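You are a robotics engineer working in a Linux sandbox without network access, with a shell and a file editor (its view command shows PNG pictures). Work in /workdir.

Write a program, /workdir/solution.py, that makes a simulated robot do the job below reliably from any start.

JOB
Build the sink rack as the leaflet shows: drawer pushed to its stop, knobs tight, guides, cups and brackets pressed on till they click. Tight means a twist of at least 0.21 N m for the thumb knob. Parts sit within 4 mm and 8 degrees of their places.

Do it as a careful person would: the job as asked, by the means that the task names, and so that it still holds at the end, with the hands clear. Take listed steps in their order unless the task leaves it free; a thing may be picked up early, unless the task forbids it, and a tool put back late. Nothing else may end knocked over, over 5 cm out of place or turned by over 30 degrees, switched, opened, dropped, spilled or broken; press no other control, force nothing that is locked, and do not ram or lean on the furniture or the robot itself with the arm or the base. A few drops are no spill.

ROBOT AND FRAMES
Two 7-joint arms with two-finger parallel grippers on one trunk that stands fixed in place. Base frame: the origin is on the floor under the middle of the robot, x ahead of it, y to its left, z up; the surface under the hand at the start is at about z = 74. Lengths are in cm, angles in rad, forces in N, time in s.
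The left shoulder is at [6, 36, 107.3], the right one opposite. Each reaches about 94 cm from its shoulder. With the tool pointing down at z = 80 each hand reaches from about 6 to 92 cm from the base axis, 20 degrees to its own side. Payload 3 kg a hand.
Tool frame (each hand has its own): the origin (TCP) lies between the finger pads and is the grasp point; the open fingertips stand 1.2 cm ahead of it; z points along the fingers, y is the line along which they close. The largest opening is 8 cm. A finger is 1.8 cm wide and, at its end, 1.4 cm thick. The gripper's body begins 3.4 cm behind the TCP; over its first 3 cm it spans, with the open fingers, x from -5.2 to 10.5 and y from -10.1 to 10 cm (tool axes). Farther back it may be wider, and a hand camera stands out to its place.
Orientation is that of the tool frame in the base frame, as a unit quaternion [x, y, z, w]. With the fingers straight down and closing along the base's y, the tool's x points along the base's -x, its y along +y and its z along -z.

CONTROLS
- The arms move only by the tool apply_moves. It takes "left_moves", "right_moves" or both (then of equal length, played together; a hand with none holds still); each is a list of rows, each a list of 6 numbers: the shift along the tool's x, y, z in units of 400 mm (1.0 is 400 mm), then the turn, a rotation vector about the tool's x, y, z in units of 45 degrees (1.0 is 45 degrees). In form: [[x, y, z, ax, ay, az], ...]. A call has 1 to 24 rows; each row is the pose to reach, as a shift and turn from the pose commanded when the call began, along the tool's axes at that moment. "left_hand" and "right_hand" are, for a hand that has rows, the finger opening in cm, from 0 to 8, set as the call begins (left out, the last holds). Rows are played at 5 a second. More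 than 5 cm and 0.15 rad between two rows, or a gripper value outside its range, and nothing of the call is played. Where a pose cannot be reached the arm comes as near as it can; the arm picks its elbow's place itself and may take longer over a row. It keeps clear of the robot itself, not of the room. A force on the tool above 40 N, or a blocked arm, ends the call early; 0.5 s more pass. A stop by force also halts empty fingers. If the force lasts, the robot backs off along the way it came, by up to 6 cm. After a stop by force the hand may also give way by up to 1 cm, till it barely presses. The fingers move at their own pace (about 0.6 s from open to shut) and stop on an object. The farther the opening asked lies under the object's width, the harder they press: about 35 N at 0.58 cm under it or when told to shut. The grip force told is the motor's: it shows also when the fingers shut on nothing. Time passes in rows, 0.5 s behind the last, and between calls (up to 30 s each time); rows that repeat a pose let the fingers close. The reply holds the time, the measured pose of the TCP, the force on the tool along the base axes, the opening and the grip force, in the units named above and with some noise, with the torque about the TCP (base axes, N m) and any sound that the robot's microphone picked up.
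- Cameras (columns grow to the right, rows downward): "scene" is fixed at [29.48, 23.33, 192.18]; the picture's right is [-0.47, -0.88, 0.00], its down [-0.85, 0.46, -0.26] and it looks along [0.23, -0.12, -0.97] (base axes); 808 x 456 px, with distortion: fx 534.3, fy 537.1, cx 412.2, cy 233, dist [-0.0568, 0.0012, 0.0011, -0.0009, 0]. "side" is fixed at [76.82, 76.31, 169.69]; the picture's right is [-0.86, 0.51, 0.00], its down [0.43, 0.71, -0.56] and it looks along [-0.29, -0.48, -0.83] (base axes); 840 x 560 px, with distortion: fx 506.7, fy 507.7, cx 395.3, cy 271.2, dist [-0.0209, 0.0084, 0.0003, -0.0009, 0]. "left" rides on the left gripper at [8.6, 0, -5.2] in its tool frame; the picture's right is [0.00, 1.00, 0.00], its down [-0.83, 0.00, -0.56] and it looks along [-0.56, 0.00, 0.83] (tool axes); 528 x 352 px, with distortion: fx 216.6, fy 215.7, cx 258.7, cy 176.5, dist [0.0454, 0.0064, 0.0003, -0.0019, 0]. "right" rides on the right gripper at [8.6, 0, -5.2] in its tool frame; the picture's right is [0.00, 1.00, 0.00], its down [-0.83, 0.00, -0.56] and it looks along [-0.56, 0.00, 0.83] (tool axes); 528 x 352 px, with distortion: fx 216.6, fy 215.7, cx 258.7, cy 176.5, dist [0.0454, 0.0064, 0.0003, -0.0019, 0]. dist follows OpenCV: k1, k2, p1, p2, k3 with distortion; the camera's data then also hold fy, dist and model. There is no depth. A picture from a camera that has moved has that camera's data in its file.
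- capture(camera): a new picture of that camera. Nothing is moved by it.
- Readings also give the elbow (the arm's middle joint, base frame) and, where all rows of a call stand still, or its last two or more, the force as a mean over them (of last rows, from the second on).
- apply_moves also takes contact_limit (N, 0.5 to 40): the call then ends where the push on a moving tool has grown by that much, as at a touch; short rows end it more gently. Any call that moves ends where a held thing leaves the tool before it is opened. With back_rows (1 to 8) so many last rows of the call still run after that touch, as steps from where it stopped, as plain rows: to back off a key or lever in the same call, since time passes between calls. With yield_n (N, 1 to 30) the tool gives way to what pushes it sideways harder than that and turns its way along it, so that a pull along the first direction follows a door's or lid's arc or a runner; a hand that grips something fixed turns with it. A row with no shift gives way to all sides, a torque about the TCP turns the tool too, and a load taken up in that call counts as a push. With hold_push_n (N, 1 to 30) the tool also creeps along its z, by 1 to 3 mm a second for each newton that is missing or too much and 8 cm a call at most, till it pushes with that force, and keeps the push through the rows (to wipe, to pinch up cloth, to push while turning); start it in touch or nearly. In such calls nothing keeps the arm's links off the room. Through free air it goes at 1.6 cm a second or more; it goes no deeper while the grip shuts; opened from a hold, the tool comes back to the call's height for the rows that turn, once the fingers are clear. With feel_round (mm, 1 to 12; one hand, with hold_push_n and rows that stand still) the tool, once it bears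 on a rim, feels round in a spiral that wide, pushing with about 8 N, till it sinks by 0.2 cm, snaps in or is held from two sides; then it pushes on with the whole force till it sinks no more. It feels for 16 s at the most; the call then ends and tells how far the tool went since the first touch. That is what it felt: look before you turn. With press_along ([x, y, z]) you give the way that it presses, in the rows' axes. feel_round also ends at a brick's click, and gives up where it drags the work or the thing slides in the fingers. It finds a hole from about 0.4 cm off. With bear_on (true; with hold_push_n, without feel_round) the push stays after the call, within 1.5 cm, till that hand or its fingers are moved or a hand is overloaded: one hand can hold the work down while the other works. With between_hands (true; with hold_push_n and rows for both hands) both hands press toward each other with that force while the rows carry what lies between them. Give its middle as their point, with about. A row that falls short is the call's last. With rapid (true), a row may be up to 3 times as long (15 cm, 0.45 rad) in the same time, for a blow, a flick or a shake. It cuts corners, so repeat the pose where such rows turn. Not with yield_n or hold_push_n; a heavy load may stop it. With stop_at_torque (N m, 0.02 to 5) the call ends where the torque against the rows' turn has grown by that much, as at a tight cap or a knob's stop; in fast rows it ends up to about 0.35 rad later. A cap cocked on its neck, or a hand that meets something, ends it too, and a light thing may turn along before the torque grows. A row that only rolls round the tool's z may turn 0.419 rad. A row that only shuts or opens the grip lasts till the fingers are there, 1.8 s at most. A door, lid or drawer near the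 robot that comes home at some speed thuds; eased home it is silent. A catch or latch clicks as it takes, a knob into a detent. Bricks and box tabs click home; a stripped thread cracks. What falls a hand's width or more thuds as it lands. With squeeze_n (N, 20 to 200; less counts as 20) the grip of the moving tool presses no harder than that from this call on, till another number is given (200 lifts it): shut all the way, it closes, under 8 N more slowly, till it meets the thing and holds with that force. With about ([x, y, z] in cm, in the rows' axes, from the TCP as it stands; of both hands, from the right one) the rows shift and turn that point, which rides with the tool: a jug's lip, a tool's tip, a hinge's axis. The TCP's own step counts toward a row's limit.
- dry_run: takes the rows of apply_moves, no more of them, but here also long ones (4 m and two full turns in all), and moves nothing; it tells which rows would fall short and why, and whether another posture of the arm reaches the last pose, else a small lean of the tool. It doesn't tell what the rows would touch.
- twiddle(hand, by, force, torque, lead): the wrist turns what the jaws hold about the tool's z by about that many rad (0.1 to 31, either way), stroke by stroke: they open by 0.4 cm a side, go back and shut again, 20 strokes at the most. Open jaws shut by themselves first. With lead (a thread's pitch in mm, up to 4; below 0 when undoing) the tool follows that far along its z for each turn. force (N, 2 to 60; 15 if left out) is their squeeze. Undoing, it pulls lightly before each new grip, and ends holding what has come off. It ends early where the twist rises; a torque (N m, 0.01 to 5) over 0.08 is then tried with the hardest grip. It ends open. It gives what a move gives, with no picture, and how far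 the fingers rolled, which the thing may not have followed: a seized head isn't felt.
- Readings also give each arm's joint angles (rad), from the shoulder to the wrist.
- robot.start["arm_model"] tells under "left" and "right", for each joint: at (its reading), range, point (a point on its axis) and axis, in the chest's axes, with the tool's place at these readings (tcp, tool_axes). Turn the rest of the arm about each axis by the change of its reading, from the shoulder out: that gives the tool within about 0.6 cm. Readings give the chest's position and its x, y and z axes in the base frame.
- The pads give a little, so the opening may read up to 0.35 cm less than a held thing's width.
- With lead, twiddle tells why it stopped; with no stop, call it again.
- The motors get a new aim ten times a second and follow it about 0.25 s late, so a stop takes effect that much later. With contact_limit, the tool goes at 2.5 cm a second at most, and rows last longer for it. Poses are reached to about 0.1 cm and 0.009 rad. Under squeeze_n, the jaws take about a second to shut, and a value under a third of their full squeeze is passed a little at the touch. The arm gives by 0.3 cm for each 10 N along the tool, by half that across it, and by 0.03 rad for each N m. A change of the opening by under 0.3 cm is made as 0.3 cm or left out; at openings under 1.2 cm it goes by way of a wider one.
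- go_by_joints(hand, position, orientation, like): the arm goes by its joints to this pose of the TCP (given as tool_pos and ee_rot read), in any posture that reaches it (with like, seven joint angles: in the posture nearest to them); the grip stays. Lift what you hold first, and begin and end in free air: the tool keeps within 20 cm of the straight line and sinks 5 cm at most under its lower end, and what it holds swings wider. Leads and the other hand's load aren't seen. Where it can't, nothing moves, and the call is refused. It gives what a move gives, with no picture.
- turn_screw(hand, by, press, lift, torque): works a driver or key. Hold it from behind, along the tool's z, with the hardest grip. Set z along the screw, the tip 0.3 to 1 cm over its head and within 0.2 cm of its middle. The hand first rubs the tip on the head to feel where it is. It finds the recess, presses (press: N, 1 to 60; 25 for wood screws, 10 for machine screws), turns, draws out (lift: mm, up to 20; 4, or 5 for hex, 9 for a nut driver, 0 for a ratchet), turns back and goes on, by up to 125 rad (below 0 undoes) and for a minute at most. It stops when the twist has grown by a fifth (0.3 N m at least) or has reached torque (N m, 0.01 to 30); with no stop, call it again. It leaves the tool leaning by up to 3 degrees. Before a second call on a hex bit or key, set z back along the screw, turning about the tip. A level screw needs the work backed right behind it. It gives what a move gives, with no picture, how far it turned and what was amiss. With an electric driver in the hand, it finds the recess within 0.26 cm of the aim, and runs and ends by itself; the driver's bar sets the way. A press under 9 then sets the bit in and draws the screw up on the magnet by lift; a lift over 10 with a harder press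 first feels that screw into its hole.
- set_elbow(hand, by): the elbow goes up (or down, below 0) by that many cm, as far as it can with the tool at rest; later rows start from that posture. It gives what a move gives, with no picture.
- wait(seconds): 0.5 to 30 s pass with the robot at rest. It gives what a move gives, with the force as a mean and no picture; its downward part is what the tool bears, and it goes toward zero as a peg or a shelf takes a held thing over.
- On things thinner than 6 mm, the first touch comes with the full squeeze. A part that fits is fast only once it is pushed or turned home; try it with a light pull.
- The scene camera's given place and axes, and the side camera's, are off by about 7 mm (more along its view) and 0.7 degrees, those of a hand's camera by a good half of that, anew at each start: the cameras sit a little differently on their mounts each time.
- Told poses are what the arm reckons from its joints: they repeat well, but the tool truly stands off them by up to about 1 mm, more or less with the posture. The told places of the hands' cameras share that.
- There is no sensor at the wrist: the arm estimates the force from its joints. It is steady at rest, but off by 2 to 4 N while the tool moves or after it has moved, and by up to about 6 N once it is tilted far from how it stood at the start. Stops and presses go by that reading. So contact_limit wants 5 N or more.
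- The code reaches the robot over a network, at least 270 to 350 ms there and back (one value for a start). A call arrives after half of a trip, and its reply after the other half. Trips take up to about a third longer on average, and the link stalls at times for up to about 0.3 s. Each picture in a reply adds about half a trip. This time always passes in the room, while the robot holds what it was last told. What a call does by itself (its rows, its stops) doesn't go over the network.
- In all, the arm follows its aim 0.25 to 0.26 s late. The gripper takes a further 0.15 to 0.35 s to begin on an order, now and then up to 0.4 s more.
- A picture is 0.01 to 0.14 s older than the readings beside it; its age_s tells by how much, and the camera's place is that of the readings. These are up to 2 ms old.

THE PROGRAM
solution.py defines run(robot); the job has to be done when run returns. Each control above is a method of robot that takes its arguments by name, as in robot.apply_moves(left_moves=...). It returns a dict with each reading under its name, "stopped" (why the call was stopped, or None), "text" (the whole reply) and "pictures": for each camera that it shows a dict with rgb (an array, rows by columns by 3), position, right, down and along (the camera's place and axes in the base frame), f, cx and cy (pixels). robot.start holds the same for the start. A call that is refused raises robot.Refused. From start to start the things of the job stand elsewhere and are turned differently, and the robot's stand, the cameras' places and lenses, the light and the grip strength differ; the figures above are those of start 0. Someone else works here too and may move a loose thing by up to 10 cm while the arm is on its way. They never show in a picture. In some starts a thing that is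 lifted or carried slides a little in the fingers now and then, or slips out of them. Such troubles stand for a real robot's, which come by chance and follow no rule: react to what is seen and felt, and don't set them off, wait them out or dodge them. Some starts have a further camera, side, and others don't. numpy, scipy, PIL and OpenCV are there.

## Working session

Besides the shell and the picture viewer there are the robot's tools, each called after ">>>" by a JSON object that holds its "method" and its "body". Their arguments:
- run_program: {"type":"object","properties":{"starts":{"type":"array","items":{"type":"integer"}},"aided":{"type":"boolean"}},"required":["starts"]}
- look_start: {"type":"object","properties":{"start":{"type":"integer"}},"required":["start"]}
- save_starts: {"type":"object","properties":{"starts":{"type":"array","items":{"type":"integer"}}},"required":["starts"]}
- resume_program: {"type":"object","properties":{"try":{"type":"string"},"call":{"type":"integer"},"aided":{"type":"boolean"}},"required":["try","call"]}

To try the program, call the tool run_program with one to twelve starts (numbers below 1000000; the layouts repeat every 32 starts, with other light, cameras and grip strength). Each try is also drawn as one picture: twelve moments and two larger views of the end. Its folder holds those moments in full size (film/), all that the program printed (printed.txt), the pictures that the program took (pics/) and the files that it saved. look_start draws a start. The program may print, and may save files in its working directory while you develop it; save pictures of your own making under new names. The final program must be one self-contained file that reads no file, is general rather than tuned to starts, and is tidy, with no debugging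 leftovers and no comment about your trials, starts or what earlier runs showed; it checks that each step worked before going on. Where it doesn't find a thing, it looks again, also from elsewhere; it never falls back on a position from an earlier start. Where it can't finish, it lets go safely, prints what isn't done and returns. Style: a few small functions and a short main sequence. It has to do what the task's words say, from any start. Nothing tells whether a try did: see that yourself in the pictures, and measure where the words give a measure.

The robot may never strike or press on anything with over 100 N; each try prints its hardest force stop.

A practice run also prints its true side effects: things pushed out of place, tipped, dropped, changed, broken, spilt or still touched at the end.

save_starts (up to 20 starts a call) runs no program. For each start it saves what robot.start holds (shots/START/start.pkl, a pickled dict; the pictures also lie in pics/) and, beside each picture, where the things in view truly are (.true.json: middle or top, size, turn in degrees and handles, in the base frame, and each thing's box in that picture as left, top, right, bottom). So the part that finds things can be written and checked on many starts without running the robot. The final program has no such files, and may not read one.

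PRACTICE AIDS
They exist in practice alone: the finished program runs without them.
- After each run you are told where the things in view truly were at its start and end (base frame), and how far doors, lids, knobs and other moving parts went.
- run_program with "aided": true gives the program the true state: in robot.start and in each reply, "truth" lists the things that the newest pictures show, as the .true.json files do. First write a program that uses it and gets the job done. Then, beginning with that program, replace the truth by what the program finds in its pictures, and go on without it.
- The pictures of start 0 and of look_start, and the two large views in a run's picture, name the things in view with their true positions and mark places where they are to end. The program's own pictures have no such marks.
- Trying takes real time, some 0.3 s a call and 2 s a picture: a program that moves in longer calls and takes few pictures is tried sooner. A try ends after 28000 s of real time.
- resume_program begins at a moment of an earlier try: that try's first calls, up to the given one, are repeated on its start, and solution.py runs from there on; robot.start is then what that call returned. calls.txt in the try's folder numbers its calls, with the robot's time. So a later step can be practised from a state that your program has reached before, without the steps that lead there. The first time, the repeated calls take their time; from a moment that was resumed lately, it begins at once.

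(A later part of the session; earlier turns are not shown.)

```bash
cd /workdir; cat src/e_look.py src/f_stock.py
```

```text
# ------------------------------------------------------------------ looking

SLANTS = (20, 34, 48)


def capture(arm):
    return View(arm, arm.shop.call('capture', camera=arm.side)['pictures'][arm.side])


def vantages(arm, points, distance, slants, left_out):
    """Tool poses from which the camera looks at the points, the lines of sight, and the cost of each."""
    middle, relief, in_sight = points.mean(0), arm.shop.relief(), arm.shop.relief(*left_out)
    headings, rolls = (range(0, 360, 20), (0, 180)) if arm.other.load else (range(0, 360, 30), (0,))
    cameras = np.array([shift(middle) @ turn(Z, heading) @ turn(X, 180 - slant) @ shift(0, 0, -distance * stretch) @ turn(Z, roll)
                        for heading, slant, stretch, roll in itertools.product(headings, slants, (1, 1.25, 1.55, 1.95), rolls)])
    tools, eyes = cameras @ inv(MOUNT), cameras[:, :3, 3]
    costs, joints = arm.costs(tools, relief)
    costs += 2.5 * (np.linalg.norm(eyes - middle, axis=1) / distance - 1)
    if arm.other.load:
        for kind, pose in ((hand_kind(round(arm.other.width, 1)), arm.other.pose), (arm.other.load.kind, arm.other.pose @ arm.other.hold)):
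            costs += [5 * kind.shape.hides(carry(inv(pose), points), carry(inv(pose), eye)).mean() for eye in eyes]
        costs[arm.gaps(joints) < 3.2] = np.inf
    costs[relief.headroom(carry(tools, arm.outline()), relief.wide) < 1.5] = np.inf
    rays = unit(eyes[:, None] - points)
    sights = points[:, None] + rays[:, :, None] * np.arange(1.5, distance, 0.5)[:, None]
    costs += 5 * (in_sight.headroom(sights, in_sight.top) < -0.3).mean(1)
    return tools, unit(eyes - middle), costs


def look(arm, points, distance, count, slants=SLANTS, left_out=(), had=()):
    """Pictures of the points from several sides, other than those of the views already had."""
    points, views = np.atleast_2d(points), []
    tools, lines, costs = vantages(arm, points, distance, slants, left_out)

    def likeness(line):
        return 6 * np.maximum(0, 1 - np.linalg.norm(lines - line, axis=1) / 0.85)

    costs += sum(likeness(unit(view.eye - points.mean(0))) for view in had)
    for _ in range(count + 5):
        if len(views) == count or not np.isfinite(costs).any():
            break
        best = np.argmin(costs + np.linalg.norm(twist(inv(arm.pose) @ tools)[:, 3:], axis=1) * 0.4)
        try:
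            arm.travel(tools[best], None if arm.load else WIDEST)
            views.append(capture(arm))
        except Blocked as trouble:
            print(trouble)
        costs += likeness(lines[best])
        costs[best] = np.inf
    return views


class Shop:
    """The robot, its arms and what is known of the things on the table."""

    def __init__(self, robot):
        self.robot, self.readings, self.things = robot, dict(robot.start), []
        self.arms = [Arm(self, 'left'), Arm(self, 'right')]
        self.known, self.table, self.ground = False, None, np.full(Relief.SIZE, TABLE, np.float32)
        self.clicks, self.pops, self.setbacks, self.last_seen = 0, 0, 0, {}

    def call(self, name, **arguments):
        """Gives an order to the robot; counts the catches heard to take or to let go, and notices a load that is lost."""
        try:
            reply = getattr(self.robot, name)(**arguments)
        except self.robot.Refused as refusal:
            raise Blocked(f'the robot refused: {refusal}') from refusal
        self.readings.update(reply)
        heard = ''.join(line for line in reply.get('text', '').splitlines() if line.startswith('heard'))
        self.clicks += heard.count('snap')
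        self.pops += heard.count('pop')
        if 'left the tool' in (reply.get('stopped') or ''):
            self.call('wait', seconds=1.5)
        for arm in self.arms:
            if arm.load and arm.width < min(arm.grip.width / 2, 0.6):
                lost, arm.load = Thing(arm.load.kind, arm.pose @ arm.hold), None
                self.last_seen[lost.kind] = lost
                raise Trouble(f'the {lost.kind.name} has left the {arm.side} hand')
        return reply

    @property
    def base(self):
        return self.all(BASE)[0]

    @property
    def wall(self):
        """How far ahead the wall behind the table is, at the least."""
        return TABLE_DEPTH + (30 if self.table is None else Relief.CORNER[0] + Relief.CELL * (self.table.max(1) > 0).argmax())

    @property
    def holder(self):
        return next((arm for arm in self.arms if arm.load), None)

    def move_rack(self, change):
        for thing in self.things:
            if thing.fitted:
                thing.pose = change @ thing.pose

    def imagined(self, things, way=np.zeros(3)):
        """The shop as it would be with those things, and with the rack shifted that way."""
        shop = copy.copy(self)
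        shop.things = [replace(thing) if thing.fitted else thing for thing in things]
        shop.move_rack(shift(way))
        return shop

    def missing(self, kind):
        """How many things of that kind are not accounted for."""
        return COUNTS[kind] - len(self.all(kind)) - any(arm.load and arm.load.kind is kind for arm in self.arms)

    def whims(self, costs):
        """Random extra costs that grow with each setback, so that a step is tried in new ways."""
        return RANDOM.random(np.shape(costs)) * 1.5 * self.setbacks

    def forget(self, thing):
        self.things.remove(thing)
        self.last_seen[thing.kind] = thing

    def all(self, kind):
        return [thing for thing in self.things if thing.kind is kind]

    def without(self, *left_out):
        return [thing for thing in self.things if thing not in left_out]

    def relief(self, *left_out):
        return Relief(self.without(*left_out) if self.known else [UNSEEN], self.ground)

    def loose(self, kind):
        return [thing for thing in self.all(kind) if not thing.fitted]

    def on_table(self, spot, margin):
        return Relief.under(spot, self.table) > margin

    def reach(self, spot):
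        """How far out the nearer arm has to reach for the spot."""
        return min(arm.reach(spot) for arm in self.arms)

    def at_hand(self, spot):
        return self.on_table(spot, -1.5) and self.reach(spot) < 95

    def handiest_arm(self, spot):
        return min(self.arms, key=lambda arm: abs(arm.reach(spot) - EASY_REACH))


# ------------------------------------------------------------------ taking stock

def table_top(views):
    """Map of how far inside the table's edge each spot is."""
    def steps(brightness):
        return np.convolve(brightness, np.repeat([1, -1], 8), 'same')

    bright, top = plan(views, 'pale', TABLE) > 0.45, np.zeros(Relief.SIZE, np.uint8)
    front, depth = steps(bright.mean(1))[10:250].argmax() + 10, int(TABLE_DEPTH / Relief.CELL)
    sides = steps(bright[front:front + depth // 2].mean(0))
    top[front:front + depth, sides[:Relief.SIZE[1] // 2].argmax():sides[:-10].argmin()] = 1
    return Relief.CELL * (cv2.distanceTransform(top, cv2.DIST_L2, 3) - cv2.distanceTransform(1 - top, cv2.DIST_L2, 3))


def cloths(views):
    """Heights of the cloths on the table."""
    cloth = (plan(views, 'blue', TABLE + 1) + plan(views, 'red', TABLE + 1) > 0.35).astype(np.uint8)
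    cloth = cv2.morphologyEx(cloth, cv2.MORPH_CLOSE, np.ones((3, 3)))
    cloth &= cv2.dilate(cv2.erode(cloth, np.ones((19, 19))), np.ones((49, 49)))
    return TABLE + np.minimum(4, 1.5 * Relief.CELL * cv2.distanceTransform(cloth, cv2.DIST_L2, 3))


def likeliest(kind, poses, views, others):
    """The merit and pose of a big thing that stands level near one of the poses."""
    judge = Judge(kind, carry(np.array(poses), kind.shape.middle).mean(0), views, others, 5, 10)
    best = np.argsort([judge.score(pose) for pose in poses])[-3:]
    things = [Thing(kind, judge.climb(poses[k], kind.spread(poses[k]) * ALONG_TABLE / 2, 50)[1]) for k in best]
    return best_of((merit(thing, views, others, kind.slack(thing.pose) * (2, 2, 0, 0, 0, 1)), thing.pose) for thing in things)


def relocate(thing, views, others):
    """The merit and pose of a big thing that stands where it stood, or has been pushed somewhat with all that is fitted on it."""
    poses = [shift(x, y, 0) @ thing.pose @ turn(Z, yaw) for x in range(-12, 13, 2) for y in range(-12, 13, 2) for yaw in range(-24, 25, 8)]
    stayed, apart_from_it = Thing(thing.kind, thing.pose), [other for other in others if not (other.fitted and thing.fitted)]
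    return best_of([(1.1 * refit(stayed, views, others), stayed.pose), likeliest(thing.kind, poses, views, apart_from_it)])


def furnish(shop, kind, poses, views):
    """Adds a tray or the leaflet, which stands near one of the poses."""
    worth, pose = likeliest(kind, poses, views, shop.things)
    if worth:
        shop.things.append(Thing(kind, pose))


def behind(base):
    """Where the leaflet may stand."""
    return [shift(base.middle[0] + x, base.middle[1] + y, TABLE) @ turn(Z, yaw) @ LEAFLET.rests[0]
            for x in np.arange(14, 31, 1.5) for y in np.arange(-9, 10, 1.5) for yaw in range(-105, -74, 6)]


def beneath(part):
    """Where the tray under a part may lie."""
    return [shift(part.middle[0] + x, part.middle[1] + y, TABLE) @ turn(Z, -90) for x in range(-17, 6, 2) for y in range(-13, 10, 2)]


def survey(shop, forward, sideways, distance, slants):
    """Pictures of the whole table."""
    views = []
    for arm, columns in zip(shop.arms, sideways):
        for k, y in enumerate(columns):
            for x in forward[::(-1) ** k]:
                views += look(arm, (x, y, TABLE), distance, 1, slants)
    return views


def calibrate(arm):
    """Finds how the hand's camera really sits, from pictures of the base; returns these."""
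    base, others = arm.shop.base, arm.shop.without(arm.shop.base)
    for _ in range(3):
        views = look(arm, carry(base.pose, [(u, v, 2) for u, v in STUDS]), 19, 5, (8, 30, 48))
        for reach in (1, 1.5, 1):
            trial, arm.camera_fix, agreement = Thing(BASE, base.pose), SAME, 0
            for _ in range(2 * (len(views) > 3)):
                trial.pose[2, 3] = TABLE
                agreement = fit(trial, views, others, BASE.slack(base.pose) * (reach, reach, 0.2, 0.5, 0.5, reach), camera_spread=CAMERA_SLACK)
            DEBUG and print(arm.side, len(views), round(agreement, 2), (twist(arm.camera_fix) * [1, 1, 1, 57, 57, 57]).round(2), trial.middle.round(2))
            if agreement > 0.33:
                base.pose = trial.pose
                return views
        arm.camera_fix = SAME
        inspect(arm, base)
    raise Trouble(f'the {arm.side} camera cannot be calibrated')


def within(distance, middle):
    return lambda spot: np.linalg.norm((spot - middle)[:2]) < distance


def close_views(arm, thing, count=2, farther=0, had=(), slants=SLANTS):
    """Pictures of the thing; a free other hand takes those that this one cannot."""
    points, views = carry(thing.pose, thing.kind.shape.points[::len(thing.kind.shape.points) // 14]), []
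    for taker in (arm,) if arm.shop.holder else (arm, arm.other):
        if len(views) < count:
            views += look(taker, points, 10 + thing.kind.shape.radius + farther, count - len(views), slants, [thing], [*had, *views])
    return views


def inspect(arm, thing):
    """Looks closely at a loose thing, or for it round its place, and corrects its pose. Returns the views that show it."""
    shop, kind = arm.shop, thing.kind
    for count, farther in ((2, 0), (2, 10), (3, 0)):
        views = close_views(arm, thing, count, farther)
        worth, pose = search(kind, views, shop.without(thing), within(14, thing.middle), [thing.pose])
        DEBUG and print('inspect', kind.name, thing.middle.round(1), len(views), round(worth, 2), pose is None or np.round(gap(pose, thing.pose), 1))
        moved = worth > DOUBTFUL and np.linalg.norm(carry(pose, kind.shape.middle) - thing.middle)
        if worth > DOUBTFUL:
            thing.pose = pose
        if worth > SURE and moved < 3 and not farther:
            return views
        if worth < DOUBTFUL and farther:
            break
    return []


def gather(shop, kind, views, closely, leads=()):
    """Adds what the views show of the missing things of that kind."""
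    refuted = []
    while shop.missing(kind) and len(refuted) < 3:
        worth, pose = search(kind, views, shop.things, lambda spot: shop.at_hand(spot) and not any(near(spot) for near in refuted), leads)
        DEBUG and print('gather', kind.name, round(worth, 2), pose is None or carry(pose, kind.shape.middle).round(1))
        if worth < DOUBTFUL:
            return
        thing, leads = Thing(kind, pose), ()
        shop.things.append(thing)
        if closely and not inspect(shop.handiest_arm(thing.middle), thing):
            shop.things.remove(thing)
            refuted.append(within(3, carry(pose, kind.shape.middle)))


def find_loose_parts(shop, views, sure):
    """Adds the missing parts that the views show, and looks closely at all but those that it is sure of."""
    for kind in COUNTS:
        gather(shop, kind, views, False)
    for kind in COUNTS:
        for thing in shop.loose(kind):
            if thing not in sure and not inspect(shop.handiest_arm(thing.middle), thing):
                shop.things.remove(thing)
        gather(shop, kind, views, True)


def review(shop):
    """Surveys the table closely, and finds anew the trays and the loose parts that are no longer where they were."""
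    forward = np.arange(RANDOM.uniform(36, 46), 92, 16)
    sideways = np.array([(14, 31, 48, 65), (2, -15, -32, -49)]) + RANDOM.uniform(-6, 6)
    views = survey(shop, forward, sideways, 21, (5, 15, 28))
    for thing in [thing for kind in COUNTS for thing in shop.loose(kind)]:
        thing.stuck.clear()
        if merit(Thing(thing.kind, thing.pose), views, shop.without(thing)) < DOUBTFUL:
            DEBUG and print('review: gone', thing.kind.name, thing.middle.round(1))
            shop.things.remove(thing)
    for tray in shop.all(DRAWER_TRAY) + shop.all(SHELF_TRAY):
        worth, pose = relocate(tray, views, shop.without(tray))
        DEBUG and print('review: tray', round(worth, 2), pose is None or np.round(gap(pose, tray.pose), 1))
        if worth > DOUBTFUL:
            tray.pose = pose
    find_loose_parts(shop, views, list(shop.things))


def look_again(shop, kind):
    """Looks for a missing thing round and under where one was last seen, then all over the table. It may now lie askew."""
    if kind in shop.last_seen:
        last, relief = shop.last_seen.pop(kind), shop.relief()
        kind.leans = kind.leans or [turn(axis, side * 8) for axis in (X, Y) for side in SIDES]
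        last.pose = raised(last.pose, -relief.headroom(carry(last.pose, kind.shape.points), relief.top))
        shop.things.append(last)
        ring = last.middle + np.c_[circle(5, sides=8), np.zeros(8)]
        views = look(shop.handiest_arm(last.middle), ring, 22 + kind.shape.radius / 2, 4, (10, 25, 40), [last])
        shop.things.remove(last)
        gather(shop, kind, views, True, [last.pose])
    if shop.missing(kind):
        review(shop)


def find_big_parts(shop):
    """Surveys the table, if need be again from elsewhere, till the big parts are found; returns the views."""
    views = []
    for offset in (0, 7, -7):
        views += survey(shop, np.add((50, 76), offset), np.add(((12, 35, 58), (10, -15, -40)), offset), 33, (10, 22))
        shop.table = table_top(views)
        for kind in (BASE, DRAWER, POST, SHELF, CUP):
            gather(shop, kind, views, False)
        if not any(map(shop.missing, (BASE, DRAWER, POST, SHELF))):
            break
    for kind in filter(shop.missing, (BASE, DRAWER, SHELF)):
        raise Trouble(f'the {kind.name} is nowhere to be seen')
    return views


def take_stock(shop):
    """Finds all the parts and the things round them, and calibrates the cameras."""
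    shop.things, shop.known = [], False
    overview = find_big_parts(shop)
    views, cloth = list(overview), cloths(overview)
    base = shop.base
    furnish(shop, LEAFLET, behind(base), views)
    base.fitted, shop.known, shop.ground = True, True, np.maximum(cloth, TABLE + 4)
    for arm in shop.arms[::-1]:
        views += calibrate(arm)
    shop.things = shop.without(*shop.all(CUP))
    furnish(shop, DRAWER_TRAY, beneath(shop.all(DRAWER)[0]), views)
    furnish(shop, SHELF_TRAY, beneath(shop.all(SHELF)[0]), views)
    for thing in shop.without(base):
        (settle if thing.kind in COUNTS else refit)(thing, views, shop.without(thing))
    shop.table, shop.ground = table_top(overview), cloths(overview)
    find_loose_parts(shop, views, shop.without(*shop.all(DRAWER)))


CAMERA_SLACK = np.repeat([0.25, 0.005], 3)
DEBUG = 0
```

```bash
cd /workdir; cat src/g_hold.py
```

```text
# ------------------------------------------------------------------ choosing grips

HANDOVER = 3.0


def loosely(grip):
    """The grip as it is for letting go."""
    return replace(grip, play=max(0.3, (1.4 - grip.width) / 2), give=0.02)


def fitted_in(grip, pose, relief, points):
    """The grip, if need be narrower or shallower, so that the hand has room round a thing in that pose."""
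    tool, best = pose @ grip.pose, replace(grip, cost=np.inf)
    for trial, extra in ((grip, 0), (replace(grip, play=min(grip.play, 0.4)), 1.2)):
        back = max(0, 0.1 - relief.headroom(carry(tool, hand_skin(trial.width, trial.opening)), relief.top)) / -tool[2, 2]
        room = back <= grip.give and outside(trial.boxes(), carry(inv(backed(tool, back + 0.25)), points))
        cost = grip.cost + extra + 4 * back + 4 * max(0, 0.7 - room) + 1 + tool[2, 2]
        if room > (0.12 if extra else 0.3) and cost < best.cost:
            best = replace(trial, pose=backed(grip.pose, back), cost=cost, give=grip.give - back)
        if room > 0.5 and back < 0.2:
            break
    return best


def weigh_grips(arms, thing, grips, world):
    """Each grip as it suits the thing among those of the world, and its cost for each arm; endless where there is no way."""
    others = [other for other in world if other is not thing]
    relief = Relief(others, arms[0].shop.ground)
    points = np.vstack([carry(other.pose, other.kind.shape.points) for other in others])
    points = points[np.argsort(np.linalg.norm(points - thing.middle, axis=1))[:2500]]
    tools = thing.pose @ np.array([grip.pose for grip in grips])
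    costs, upright = np.full((len(arms), len(grips)), np.inf), tools[:, 2, 2] < -0.6
    upright[upright] = relief.headroom(carry(backed(tools[upright], 6), hand_skin(WIDEST, WIDEST)[::2]), relief.near) > 0
    for arm, row in zip(arms, costs) if upright.any() else ():
        stages = np.vstack([tools[upright], backed(tools[upright], 6), raised(tools[upright], 10)])
        row[upright] = arm.costs(stages, relief)[0].reshape(3, -1).max(0)
    grips = [fitted_in(grip, thing.pose, relief, points) if reached else grip for grip, reached in zip(grips, np.isfinite(costs).any(0))]
    return grips, costs + [grip.cost for grip in grips]


def grip_of(arm):
    return loosely(replace(arm.grip, pose=inv(arm.hold), cost=0))


def place_costs(arm, place):
    """What it costs to fit the load as it is held, for each of its like poses."""
    kind, grip = arm.load.kind, grip_of(arm)
    grips = [replace(grip, pose=same @ grip.pose, cost=0 if grip.fits else np.inf) for same in kind.alike]
    return weigh_grips([arm], Thing(kind, place), grips, arm.shop.things)[1][0]


def pass_costs(kind, grip, least_room=0.15):
    """What it costs to pass the part from that grip to each grip of the other hand."""
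    room = box_gaps(loosely(grip).boxes(), np.array([other.boxes() for other in kind.grips]),
                    inv(grip.pose) @ np.array([other.pose for other in kind.grips]))
    return np.where(room > least_room, HANDOVER + 4 * np.maximum(0, 0.7 - room) + [other.cost for other in kind.grips], np.inf)


@functools.cache
def all_pass_costs(kind):
    rows = {family: pass_costs(kind, grip) for family, grip in {grip.family: grip for grip in kind.grips}.items()}
    return np.array([rows[grip.family] for grip in kind.grips])


def costs_to_go(shop, kind, place, world):
    """For each arm and each grip: the least cost of getting the part, so held, to its place."""
    fitting = [loosely(grip) for grip in kind.grips if grip.fits]
    costs, families = weigh_grips(shop.arms, Thing(kind, place), fitting, world)[1], np.array([grip.family for grip in fitting])
    direct = to_go = np.array([costs[:, families == grip.family].min(1, initial=np.inf) for grip in kind.grips]).T
    for _ in range(3 * np.isinf(direct).any()):
        to_go = np.minimum(direct, (all_pass_costs(kind) + to_go[::-1, None]).min(2))
    return to_go


def best_pick(arms, thing, world, to_go=0, grips=None):
    """The cost, arm and grip of the best way to take the thing, by its own grips or by those given."""
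    grips, costs = weigh_grips(arms, thing, grips or thing.kind.grips, world)
    side, k = np.unravel_index((costs + to_go + arms[0].shop.whims(costs)).argmin(), costs.shape)
    return (costs + to_go)[side, k], arms[side], grips[k]


# ------------------------------------------------------------------ holding

HELD = np.array([0.15, 0.06, 0.12, 0.025, 0.04, 0.02])
SLID = np.array([0.45, 0, 0.45, 0, 0.14, 0])


def tool_basis(tool, thing):
    """Turns steps along and about the tool's axes into steps of the thing about its middle."""
    basis = np.kron(np.eye(2), tool[:3, :3])
    basis[:3, 3:] = np.cross(tool[:3, :3].T, thing.middle - tool[:3, 3]).T
    return basis


def load_seen(arm, views):
    """The load as the views show it in the fingers: where it was, slid a little or, if neither agrees with them, slid far."""
    def fitted(pose):
        thing = Thing(kind, pose)
        return np.sqrt(fit(thing, views, others, HELD, basis) * max(0, judge.score(thing.pose))), thing

    kind, tool, others, views = arm.load.kind, arm.pose, arm.shop.things, [view.of_load() for view in views]
    held = Thing(kind, tool @ arm.hold)
    basis, judge = tool_basis(tool, held), Judge(kind, held.middle, views, others, margin=2.5)
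    stayed, slid = fitted(held.pose), fitted(judge.climb(held.pose, SLID, 50, basis)[1])
    if max(stayed[0], slid[0]) < 0.33:
        poses = [tool @ shift(x, 0, z) @ turn(Y, angle) @ arm.hold for x in (-0.8, 0, 0.8) for z in (-0.8, 0, 0.8, 1.6) for angle in range(-120, 121, 10)]
        slid = best_of([slid, *(fitted(judge.climb(pose, SLID, 50, basis)[1]) for pose in sorted(poses, key=judge.score)[-3:])])
    has_slid = slid[0] > max(0.3, 1.15 * stayed[0] + 0.02)
    DEBUG and print('  held', arm.side, len(views), round(arm.width, 2), np.round([stayed[0], slid[0]], 2), *((twist(inv(tool) @ t[1].pose @ inv(arm.hold)) * [1, 1, 1, 57, 57, 57]).round(2) for t in (stayed, slid)[:1 + int(has_slid)]), 'SLID' * int(has_slid))
    return (slid if has_slid else stayed)[1]


def strayed(thing, pose):
    """How far any point of the thing is from where it would be in that pose."""
    corners = thing.kind.shape.corners
    return np.linalg.norm(carry(thing.pose, corners) - carry(pose, corners), axis=1).max()


def see_load(arm, views):
    """Corrects by the views how the load sits in the fingers; returns by how much."""
    seen = load_seen(arm, views)
    change = strayed(seen, arm.pose @ arm.hold)
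    arm.load.pose, arm.hold = seen.pose, inv(arm.pose) @ seen.pose
    return change


def creep(arm, goal, step=0.5, limit=12):
    """Moves gently to the goal; tells whether it got there without a touch."""
    stopped = arm.play(between(arm.pose, goal, step) + [goal], contact_limit=limit)['stopped']
    DEBUG and stopped and print('  touch', np.round(gap(arm.pose, goal), 2), arm.reading('wrist_force'), stopped[-60:])
    return not stopped


def clasp(arm, thing, grip):
    """Moves in from in front of the grip and closes the fingers on the thing. A shallow grip goes as deep as it can."""
    goal = thing.pose @ grip.pose
    arm.slide(backed(goal, 2.8), 1.2, opening=grip.opening)
    if not (creep(arm, goal) if grip.give > 0.3 else creep(arm, backed(goal, 0.6)) and creep(arm, backed(goal, -0.25), 0.12, 7)):
        arm.slide(backed(arm.pose, 0.12))
    for _ in range(2):
        short = -(inv(goal) @ arm.pose)[2, 3]
        if short > min(grip.give, 0.3) + 0.2 or not arm.play([arm.pose] * 3, 0)['stopped']:
            break
    DEBUG and print('  clasp', arm.side, grip.width, arm.width, arm.reading('grasp_force'), arm.reading('wrist_force'), round(short, 2))
    if not -min(0.4, grip.width / 2) < arm.width - grip.width < 0.15 or arm.reading('grasp_force') < 20:
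        arm.play([arm.pose] * 2, grip.opening)
        arm.slide(backed(goal, 6), 1)
        raise Trouble(f'the {arm.side} hand did not get hold of the {thing.kind.name}')
    arm.load, arm.grip, arm.hold = thing, grip, inv(backed(grip.pose, short))


def let_go(arm):
    """Opens the fingers; the load stays where it is."""
    load, arm.load = arm.load, None
    load.pose = arm.pose @ arm.hold
    if not arm.other.load:
        arm.shop.things.append(load)
    arm.play([arm.pose] * 2, loosely(arm.grip).opening)


def press(arm, force, poses=(), rows=12, **options):
    """Pushes straight down with that force, and keeps the push through the poses."""
    reply = arm.play([arm.pose] * rows + list(poses), hold_push_n=force, press_along=(-arm.pose[2, :3]).tolist(), **options)
    DEBUG and print('  press', force, options, brief(reply))
    return reply


def come_before(arm, thing, grip, views):
    """Brings the open hand in front of the grip, and corrects the thing's pose by a last picture."""
    arm.travel(backed(thing.pose @ grip.pose, 6), WIDEST)
    view, before, others = capture(arm), thing.pose, arm.shop.without(thing)
    worth = merit(Thing(thing.kind, before), [view], others)
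    DEBUG and print('  front', round(worth, 2))
    if worth < DOUBTFUL:
        raise Trouble(f'the {thing.kind.name} has moved')
    merit(thing, views + [view], others, thing.kind.slack(before) * (0.5, 0.5, 0.3, 0.1, 0.1, 0.5))
    DEBUG and print('  shift', np.round(gap(before, thing.pose), 2))


def pick_up(shop, thing, views, to_go=0):
    """Lifts the thing that the views show; returns the arm that holds it."""
    cost, arm, grip = best_pick(shop.arms, thing, shop.things, to_go)
    DEBUG and print('pick', thing.kind.name, thing.middle.round(1), arm.side, grip.pose[:3, 3].round(1), grip.width, grip.play, round(cost, 1), round(grip.cost, 1), round(grip.give, 2), (thing.pose @ grip.pose)[:3, 2].round(2))
    if np.isinf(cost):
        raise Trouble(f'there is no way to take the {thing.kind.name}')
    come_before(arm, thing, grip, views)
    clasp(arm, thing, grip)
    shop.things.remove(thing)
    arm.slide(raised(arm.pose, 2.5), 0.6)
    arm.slide(raised(arm.pose, 3))
    DEBUG and load_seen(arm, [capture(arm)])
    return arm


# ------------------------------------------------------------------ moving things to where they can be taken

EASY, AWKWARD = 4.5, 6.0


def open_places(arm, world):
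    """Poses in which the arm can lay its load on a flat, free part of the table, and their costs; the roomiest first."""
    shop, kind, shape = arm.shop, arm.load.kind, arm.load.kind.shape
    relief, spots = Relief(world, shop.ground), RANDOM.uniform((30, -70), (85, 80), (100000, 2))
    room = Relief.CELL * cv2.distanceTransform((relief.top < TABLE + 0.5).astype(np.uint8), cv2.DIST_L2, 3)
    spots = spots[(Relief.under(spots, room) > shape.radius / 2) & shop.on_table(spots, 7 if kind.spin is None else 11)][:5000]
    ways = np.array([turn(Z, yaw) @ rest @ same for rest in kind.rests for same in kind.alike for yaw in range(0, 360, 15)])
    upright = -(ways @ inv(arm.hold))[:, 2, 2]
    poses = ways[RANDOM.choice(np.flatnonzero(upright >= upright.max() - 0.05), len(spots))] @ shift(-shape.middle)
    floors = Relief.under(spots, relief.top)
    poses[:, :3, 3] += np.c_[spots, floors - carry(poses, shape.corners)[..., 2].min(1)]
    points = carry(poses, RANDOM.uniform(shape.corners.min(0), shape.corners.max(0), (400, 3)))
    touching, cramped = (Relief.under(points, layer).max(1) > floors + 0.05 for layer in (relief.near, relief.wide))
    costs = 30 * cramped + Relief.under(spots, relief.crowding) + np.linalg.norm(spots - shop.base.middle[:2], axis=1) / 12
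    free = np.flatnonzero(~touching)[np.argsort(costs[~touching])[:900]]
    costs = costs[free] + (arm.costs(poses[free] @ inv(arm.hold), relief)[0] if len(free) else 0)
    best = {tuple(spots[k] // 4): (cost, poses[k]) for cost, k in sorted(zip(costs, free), reverse=True) if cost < np.inf}
    return sorted(best.values(), key=lambda place: place[0])


def put_down(arm, later=(), to_go=0, clear_of=None):
    """Lays the load where it is easily taken again, also among the things as they will stand later,
    and where it leaves a hand room at the thing that it is to keep clear of."""
    def suits(pose):
        fits = np.isfinite(weigh_grips([arm], Thing(kind, raised(pose, 0.2)), [grip_of(arm)], shop.things)[1]).all()
        return fits and (not clear_of or can_get(shop.imagined([*shop.things, Thing(kind, pose)]), clear_of))

    shop, kind = arm.shop, arm.load.kind
    places = ((cost / 3 + min(50, best_pick(shop.arms, Thing(kind, pose), later or shop.things, to_go)[0]), pose)
              for cost, pose in open_places(arm, [*shop.things, *later]) if suits(pose))
    for _, pose in sorted(itertools.islice(places, 14), key=lambda place: place[0])[:3]:
        DEBUG and print('put down', kind.name, pose[:3, 3].round(1))
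        tool = pose @ inv(arm.hold)
        arm.travel(raised(tool, 2.5))
        if not (creep(arm, raised(tool, 0.6)) and creep(arm, raised(tool, -1.8), 0.15, 6)):
            let_go(arm)
            return arm.withdraw(6)
    raise Trouble(f'there is no room to lay the {kind.name} down')


def pins(thing, spot):
    """Grips that press with shut fingers on the top of the thing at that spot."""
    height = Relief.under(spot[:2] + np.vstack([circle(0.4), circle(0.9)]), Relief([thing], np.zeros(Relief.SIZE)).top).max()
    upright = turn(Z, np.degrees(np.arctan2(*thing.pose[1::-1, 1])))
    grips = [grip for yaw in range(0, 180, 30)
             for grip in pinch(np.r_[spot[:2], height], -Z, (upright @ turn(Z, yaw))[:3, 1], 0, leaning(20, 35), play=0, give=0.15)]
    return [replace(grip, pose=inv(thing.pose) @ grip.pose) for grip in grips]


def bear_on(arm, tool):
    """Brings the shut fingers down on what stands under that pose; tells whether they bear on it."""
    arm.slide(backed(tool, 2.8), 1.2, opening=0)
    return creep(arm, raised(tool, 0.7)) and not creep(arm, raised(tool, -0.5), 0.15, 6)


def free_ways(shop, thing, others):
    """Shifts by which the thing can slide without meeting anything, rolling or nearing the table's edge; the shortest first."""
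    relief, points = Relief(others, shop.ground), carry(thing.pose, thing.kind.shape.points)
    axis = None if thing.kind.spin is None else thing.pose[:3, :3] @ thing.kind.spin

    def caught(way):
        return (Relief.under(points + way, relief.top) > points[:, 2] + 0.3).mean()

    def free(way):
        rolls = axis is not None and abs(axis[2]) < 0.8 and abs(np.cross(axis, way)[2]) > 1
        return not rolls and caught(way) <= caught(0) * (np.linalg.norm(way) < 2.5) and shop.on_table(points + way, 2.5).all()

    headings = [pose[:3, 0] for pose in turns(Z, 24) if all(pose[:3, 0] @ heading < 0.7 for heading in thing.stuck)]
    for distance in range(1, 23):
        headings = [heading for heading in headings if free(distance * heading)]
        if distance in (2, 4, 6, 9, 13, 17, 22):
            yield from sorted((distance * heading for heading in headings), key=lambda way: Relief.under(thing.middle + way, relief.crowding))[:8]


def plan_drag(shop, thing, wanted):
    """The arm, the pin and the shift that draw the thing to the nearest place that is wanted, or None."""
    others = shop.without(thing)
    grips, costs = weigh_grips(shop.arms, thing, pins(thing, thing.middle), shop.things)
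    for way in free_ways(shop, thing, others) if np.isfinite(costs).any() else ():
        moved = [Thing(thing.kind, shift(way * part) @ thing.pose) for part in (0.35, 0.7, 1)]
        goal = laid_flat(moved[-1], others)[0]
        total = costs + (sum(weigh_grips(shop.arms, stage, grips, others)[1] for stage in moved) if wanted(goal) else np.inf)
        if np.isfinite(total).any():
            side, k = np.unravel_index((total + shop.whims(total)).argmin(), total.shape)
            return shop.arms[side], grips[k], way
    return None


def drag(thing, views, arm, pin, way):
    """Draws the thing along the table under the shut fingers; returns views of where it then is."""
    DEBUG and print('drag', thing.kind.name, thing.middle.round(1), way.round(1), (thing.pose @ pin.pose)[:3, 2].round(2))
    come_before(arm, thing, pin, views)
    origin, stopped = thing.middle, False
    if bear_on(arm, thing.pose @ pin.pose):
        start = arm.pose
        stopped = press(arm, 7, between(start, shift(way) @ start, 0.35), 3)['stopped']
        thing.pose = shift(*(arm.pose - start)[:2, 3], 0) @ thing.pose
    arm.withdraw(6)
    views = scrutinise(arm.shop, thing)
    if stopped or (thing.middle - origin) @ way < 0.3 * way @ way:
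        thing.stuck.append(unit(way))
    return views


def scrutinise(shop, thing):
    """Looks closely at the thing and corrects its pose and those of its neighbours; returns the views."""
    views = inspect(shop.handiest_arm(thing.middle), thing)
    if not views:
        shop.forget(thing)
        raise Trouble(f'the {thing.kind.name} is not where it was')
    for other in shop.without(thing):
        if np.linalg.norm(other.middle - thing.middle) < other.kind.shape.radius + thing.kind.shape.radius + 3 and not other.fitted:
            (settle if other.kind in COUNTS else refit)(other, views, shop.without(other))
    return views


def ease(shop, thing, *gone):
    """The cost of the easiest grip on the thing, once those others are gone."""
    return best_pick(shop.arms, thing, shop.without(thing, *gone))[0]


def way_out(shop, thing):
    """A drag that makes the thing easy to take, or at least possible, or else brings it nearer; None if it needs none or has none."""
    cost = ease(shop, thing)
    wishes = [lambda goal, bar=bar: ease(shop, goal, thing) < bar for bar in (EASY, 2 * AWKWARD) if cost > bar + 1.5]
    if np.isinf(cost) and shop.reach(thing.middle) > FULL_REACH:
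        wishes += [lambda goal, gain=gain: shop.reach(goal.middle) < shop.reach(thing.middle) - gain for gain in (4, 1)]
    return next(filter(None, (plan_drag(shop, thing, wish) for wish in wishes)), None)


def can_get(shop, thing):
    """Whether a hand can take the thing, if need be after dragging it."""
    return ease(shop, thing) < np.inf or bool(way_out(shop, thing))


def hindrance(shop, thing):
    """The smallest loose part without which a hand could get the thing, or None."""
    near = [other for other in shop.without(thing) if other.kind in COUNTS and not other.fitted and within(18, thing.middle)(other.middle)]
    near.sort(key=lambda other: other.kind.shape.radius)
    return next((other for other in near if ease(shop, other) < np.inf and can_get(shop.imagined(shop.without(other)), thing)), None)


def free_up(shop, thing):
    """Looks at the thing and, while no grip on it is easy, drags it clear or takes a neighbour away. Returns views of it."""
    views = scrutinise(shop, thing)
    for _ in range(4):
        if plan := way_out(shop, thing):
            views = drag(thing, views, *plan)
        elif other := np.isinf(ease(shop, thing)) and hindrance(shop, thing):
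            put_down(pick_up(shop, other, scrutinise(shop, other)), finished(shop), clear_of=thing)
            views = scrutinise(shop, thing)
        else:
            break
    return views


def take(shop, things, to_go):
    """Takes the handiest of the things by a grip that leads to its place; returns the arm that holds it."""
    def effort(thing):
        cost = best_pick(shop.arms, thing, shop.things, to_go)[0]
        plan = np.isinf(cost) and way_out(shop, thing)
        freed = Thing(thing.kind, shift(plan[2]) @ thing.pose) if plan else thing
        return shop.whims(0) + (cost if cost < np.inf else 30 + min(20, ease(shop, freed, thing)))

    for _ in range(3):
        thing = min(things, key=effort)
        views = free_up(shop, thing)
        cost, _, grip = best_pick(shop.arms, thing, shop.things, to_go)
        if np.isfinite(cost) and grip.cost < max(AWKWARD, ease(shop, thing) + 2):
            break
        put_down(pick_up(shop, thing, views), to_go=to_go)
    return pick_up(shop, thing, views, to_go)


# ------------------------------------------------------------------ passing from hand to hand

def meeting(giver, grip):
    """Poses of the two tools, low over an open part of the table, in which the other hand can take the load by that grip; or None."""
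    shop, taker, count = giver.shop, giver.other, 12000
    tools = np.tile(SAME, (count, 1, 1))
    tools[:, :3, :3] = Rotation.random(count, random_state=RANDOM).as_matrix()
    tools[:, :3, 3] = RANDOM.uniform((42, -30, 84), (72, 36, 108), (count, 3))
    pairs = np.stack([tools, tools @ giver.hold @ grip.pose], axis=1)
    ahead = pairs[:, :, :3, 2]
    inward = ahead[..., 1] * -np.sign([giver.pivots[0, 1], taker.pivots[0, 1]])
    pairs = pairs[((inward > 0.1) & (ahead[..., 2] < 0.15) & (ahead[..., 0] > -0.5)).all(1) & shop.on_table(tools[:, :3, 3], 10)][:1000]
    relief, spot = shop.relief(), pairs[:, 0, :3, 3]
    costs = (spot[:, 2] - TABLE) / 6 + Relief.under(spot, relief.crowding) / 3 + np.maximum(0, 22 - Relief.under(spot, shop.table)) / 4
    for way, count in ((0, 60), (13, 8)):
        joints = []
        for arm, goals in zip((giver, taker), backed(pairs, way).swapaxes(0, 1)):
            strain, postures = arm.costs(goals, relief)
            costs = costs + strain + np.linalg.norm(postures - arm.joints, axis=1) / 10
            costs[relief.headroom(carry(goals, arm.outline()[::3]), relief.wide) < 2] = np.inf
            joints.append(postures)
        costs[giver.arm_gaps(*joints) < 2] = np.inf
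        best = np.argsort(costs)[:count]
        pairs, costs = pairs[best], costs[best]
    DEBUG and print('  meeting', np.isfinite(costs).sum(), costs.min().round(1), pairs[costs.argmin(), 0, :3, 3].round(), pairs[costs.argmin(), :, :3, 2].round(2).tolist())
    pairs = list(pairs[np.isfinite(costs)])
    return next(itertools.chain((pair for pair in pairs if giver.way_to(pair[0], 0).miss < 1), pairs), None)


def hand_over(giver, grip, tools):
    """Passes the load to the other hand, which takes it by that grip."""
    taker, load, waiting = giver.other, giver.load, backed(tools[1], 13)
    with contextlib.suppress(Blocked):
        taker.travel(waiting, WIDEST, 2)
    stops = [backed(tools[0], way) for way in (0, 6, 13)]
    giver.travel(next((stop for stop in stops if giver.way_to(stop, 2).clear), stops[-1]), None, 2)
    if gap(taker.pose, waiting)[0] > 1:
        taker.travel(waiting, WIDEST, 2)
    giver.slide(tools[0])
    try:
        taker.slide(backed(tools[1], 6))
        see_load(giver, [capture(giver), capture(taker)])
        if not np.isfinite(pass_costs(load.kind, grip_of(giver), -0.05)[load.kind.grips.index(grip)]):
            raise Trouble(f'the {load.kind.name} has slid in the fingers')
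        clasp(taker, load, grip)
        let_go(giver)
        giver.withdraw(7)
        see_load(taker, [capture(taker), capture(giver)])
    finally:
        (giver if taker.load else taker).withdraw(6.5)


def fetch(shop, kind, place):
    """Gets a part of that kind into a hand that can fit it; returns that arm, and which of its like poses the part is to take."""
    in_the_way = [thing for thing in shop.loose(kind) if within(3.5, Thing(kind, place).middle)(thing.middle) and thing.middle[2] > place[2, 3] - 5]
    to_go = costs_to_go(shop, kind, place, shop.without(*in_the_way))
    if np.isinf(to_go).all():
        raise Trouble(f'no hand can reach the place of the {kind.name}')
    arm = shop.holder or take(shop, in_the_way or shop.loose(kind), to_go)
    for _ in range(6):
        direct, onward = place_costs(arm, place), pass_costs(kind, grip_of(arm)) + to_go[shop.arms.index(arm.other)]
        DEBUG and print('  options', arm.side, direct.min().round(1), onward.min().round(1), onward.argmin())
        better = (kind.grips[k] for k in np.argsort(onward + shop.whims(onward))[:8] if onward[k] < direct.min())
        grip, tools = next(((grip, tools) for grip in better if (tools := meeting(arm, grip)) is not None), (None, None))
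        if grip:
            hand_over(arm, grip, tools)
            arm = arm.other
        elif np.isfinite(direct).any():
            return arm, kind.alike[direct.argmin()]
        else:
            break
    put_down(arm, to_go=to_go)
    raise Trouble(f'that grip on the {kind.name} does not take it to its place')
```

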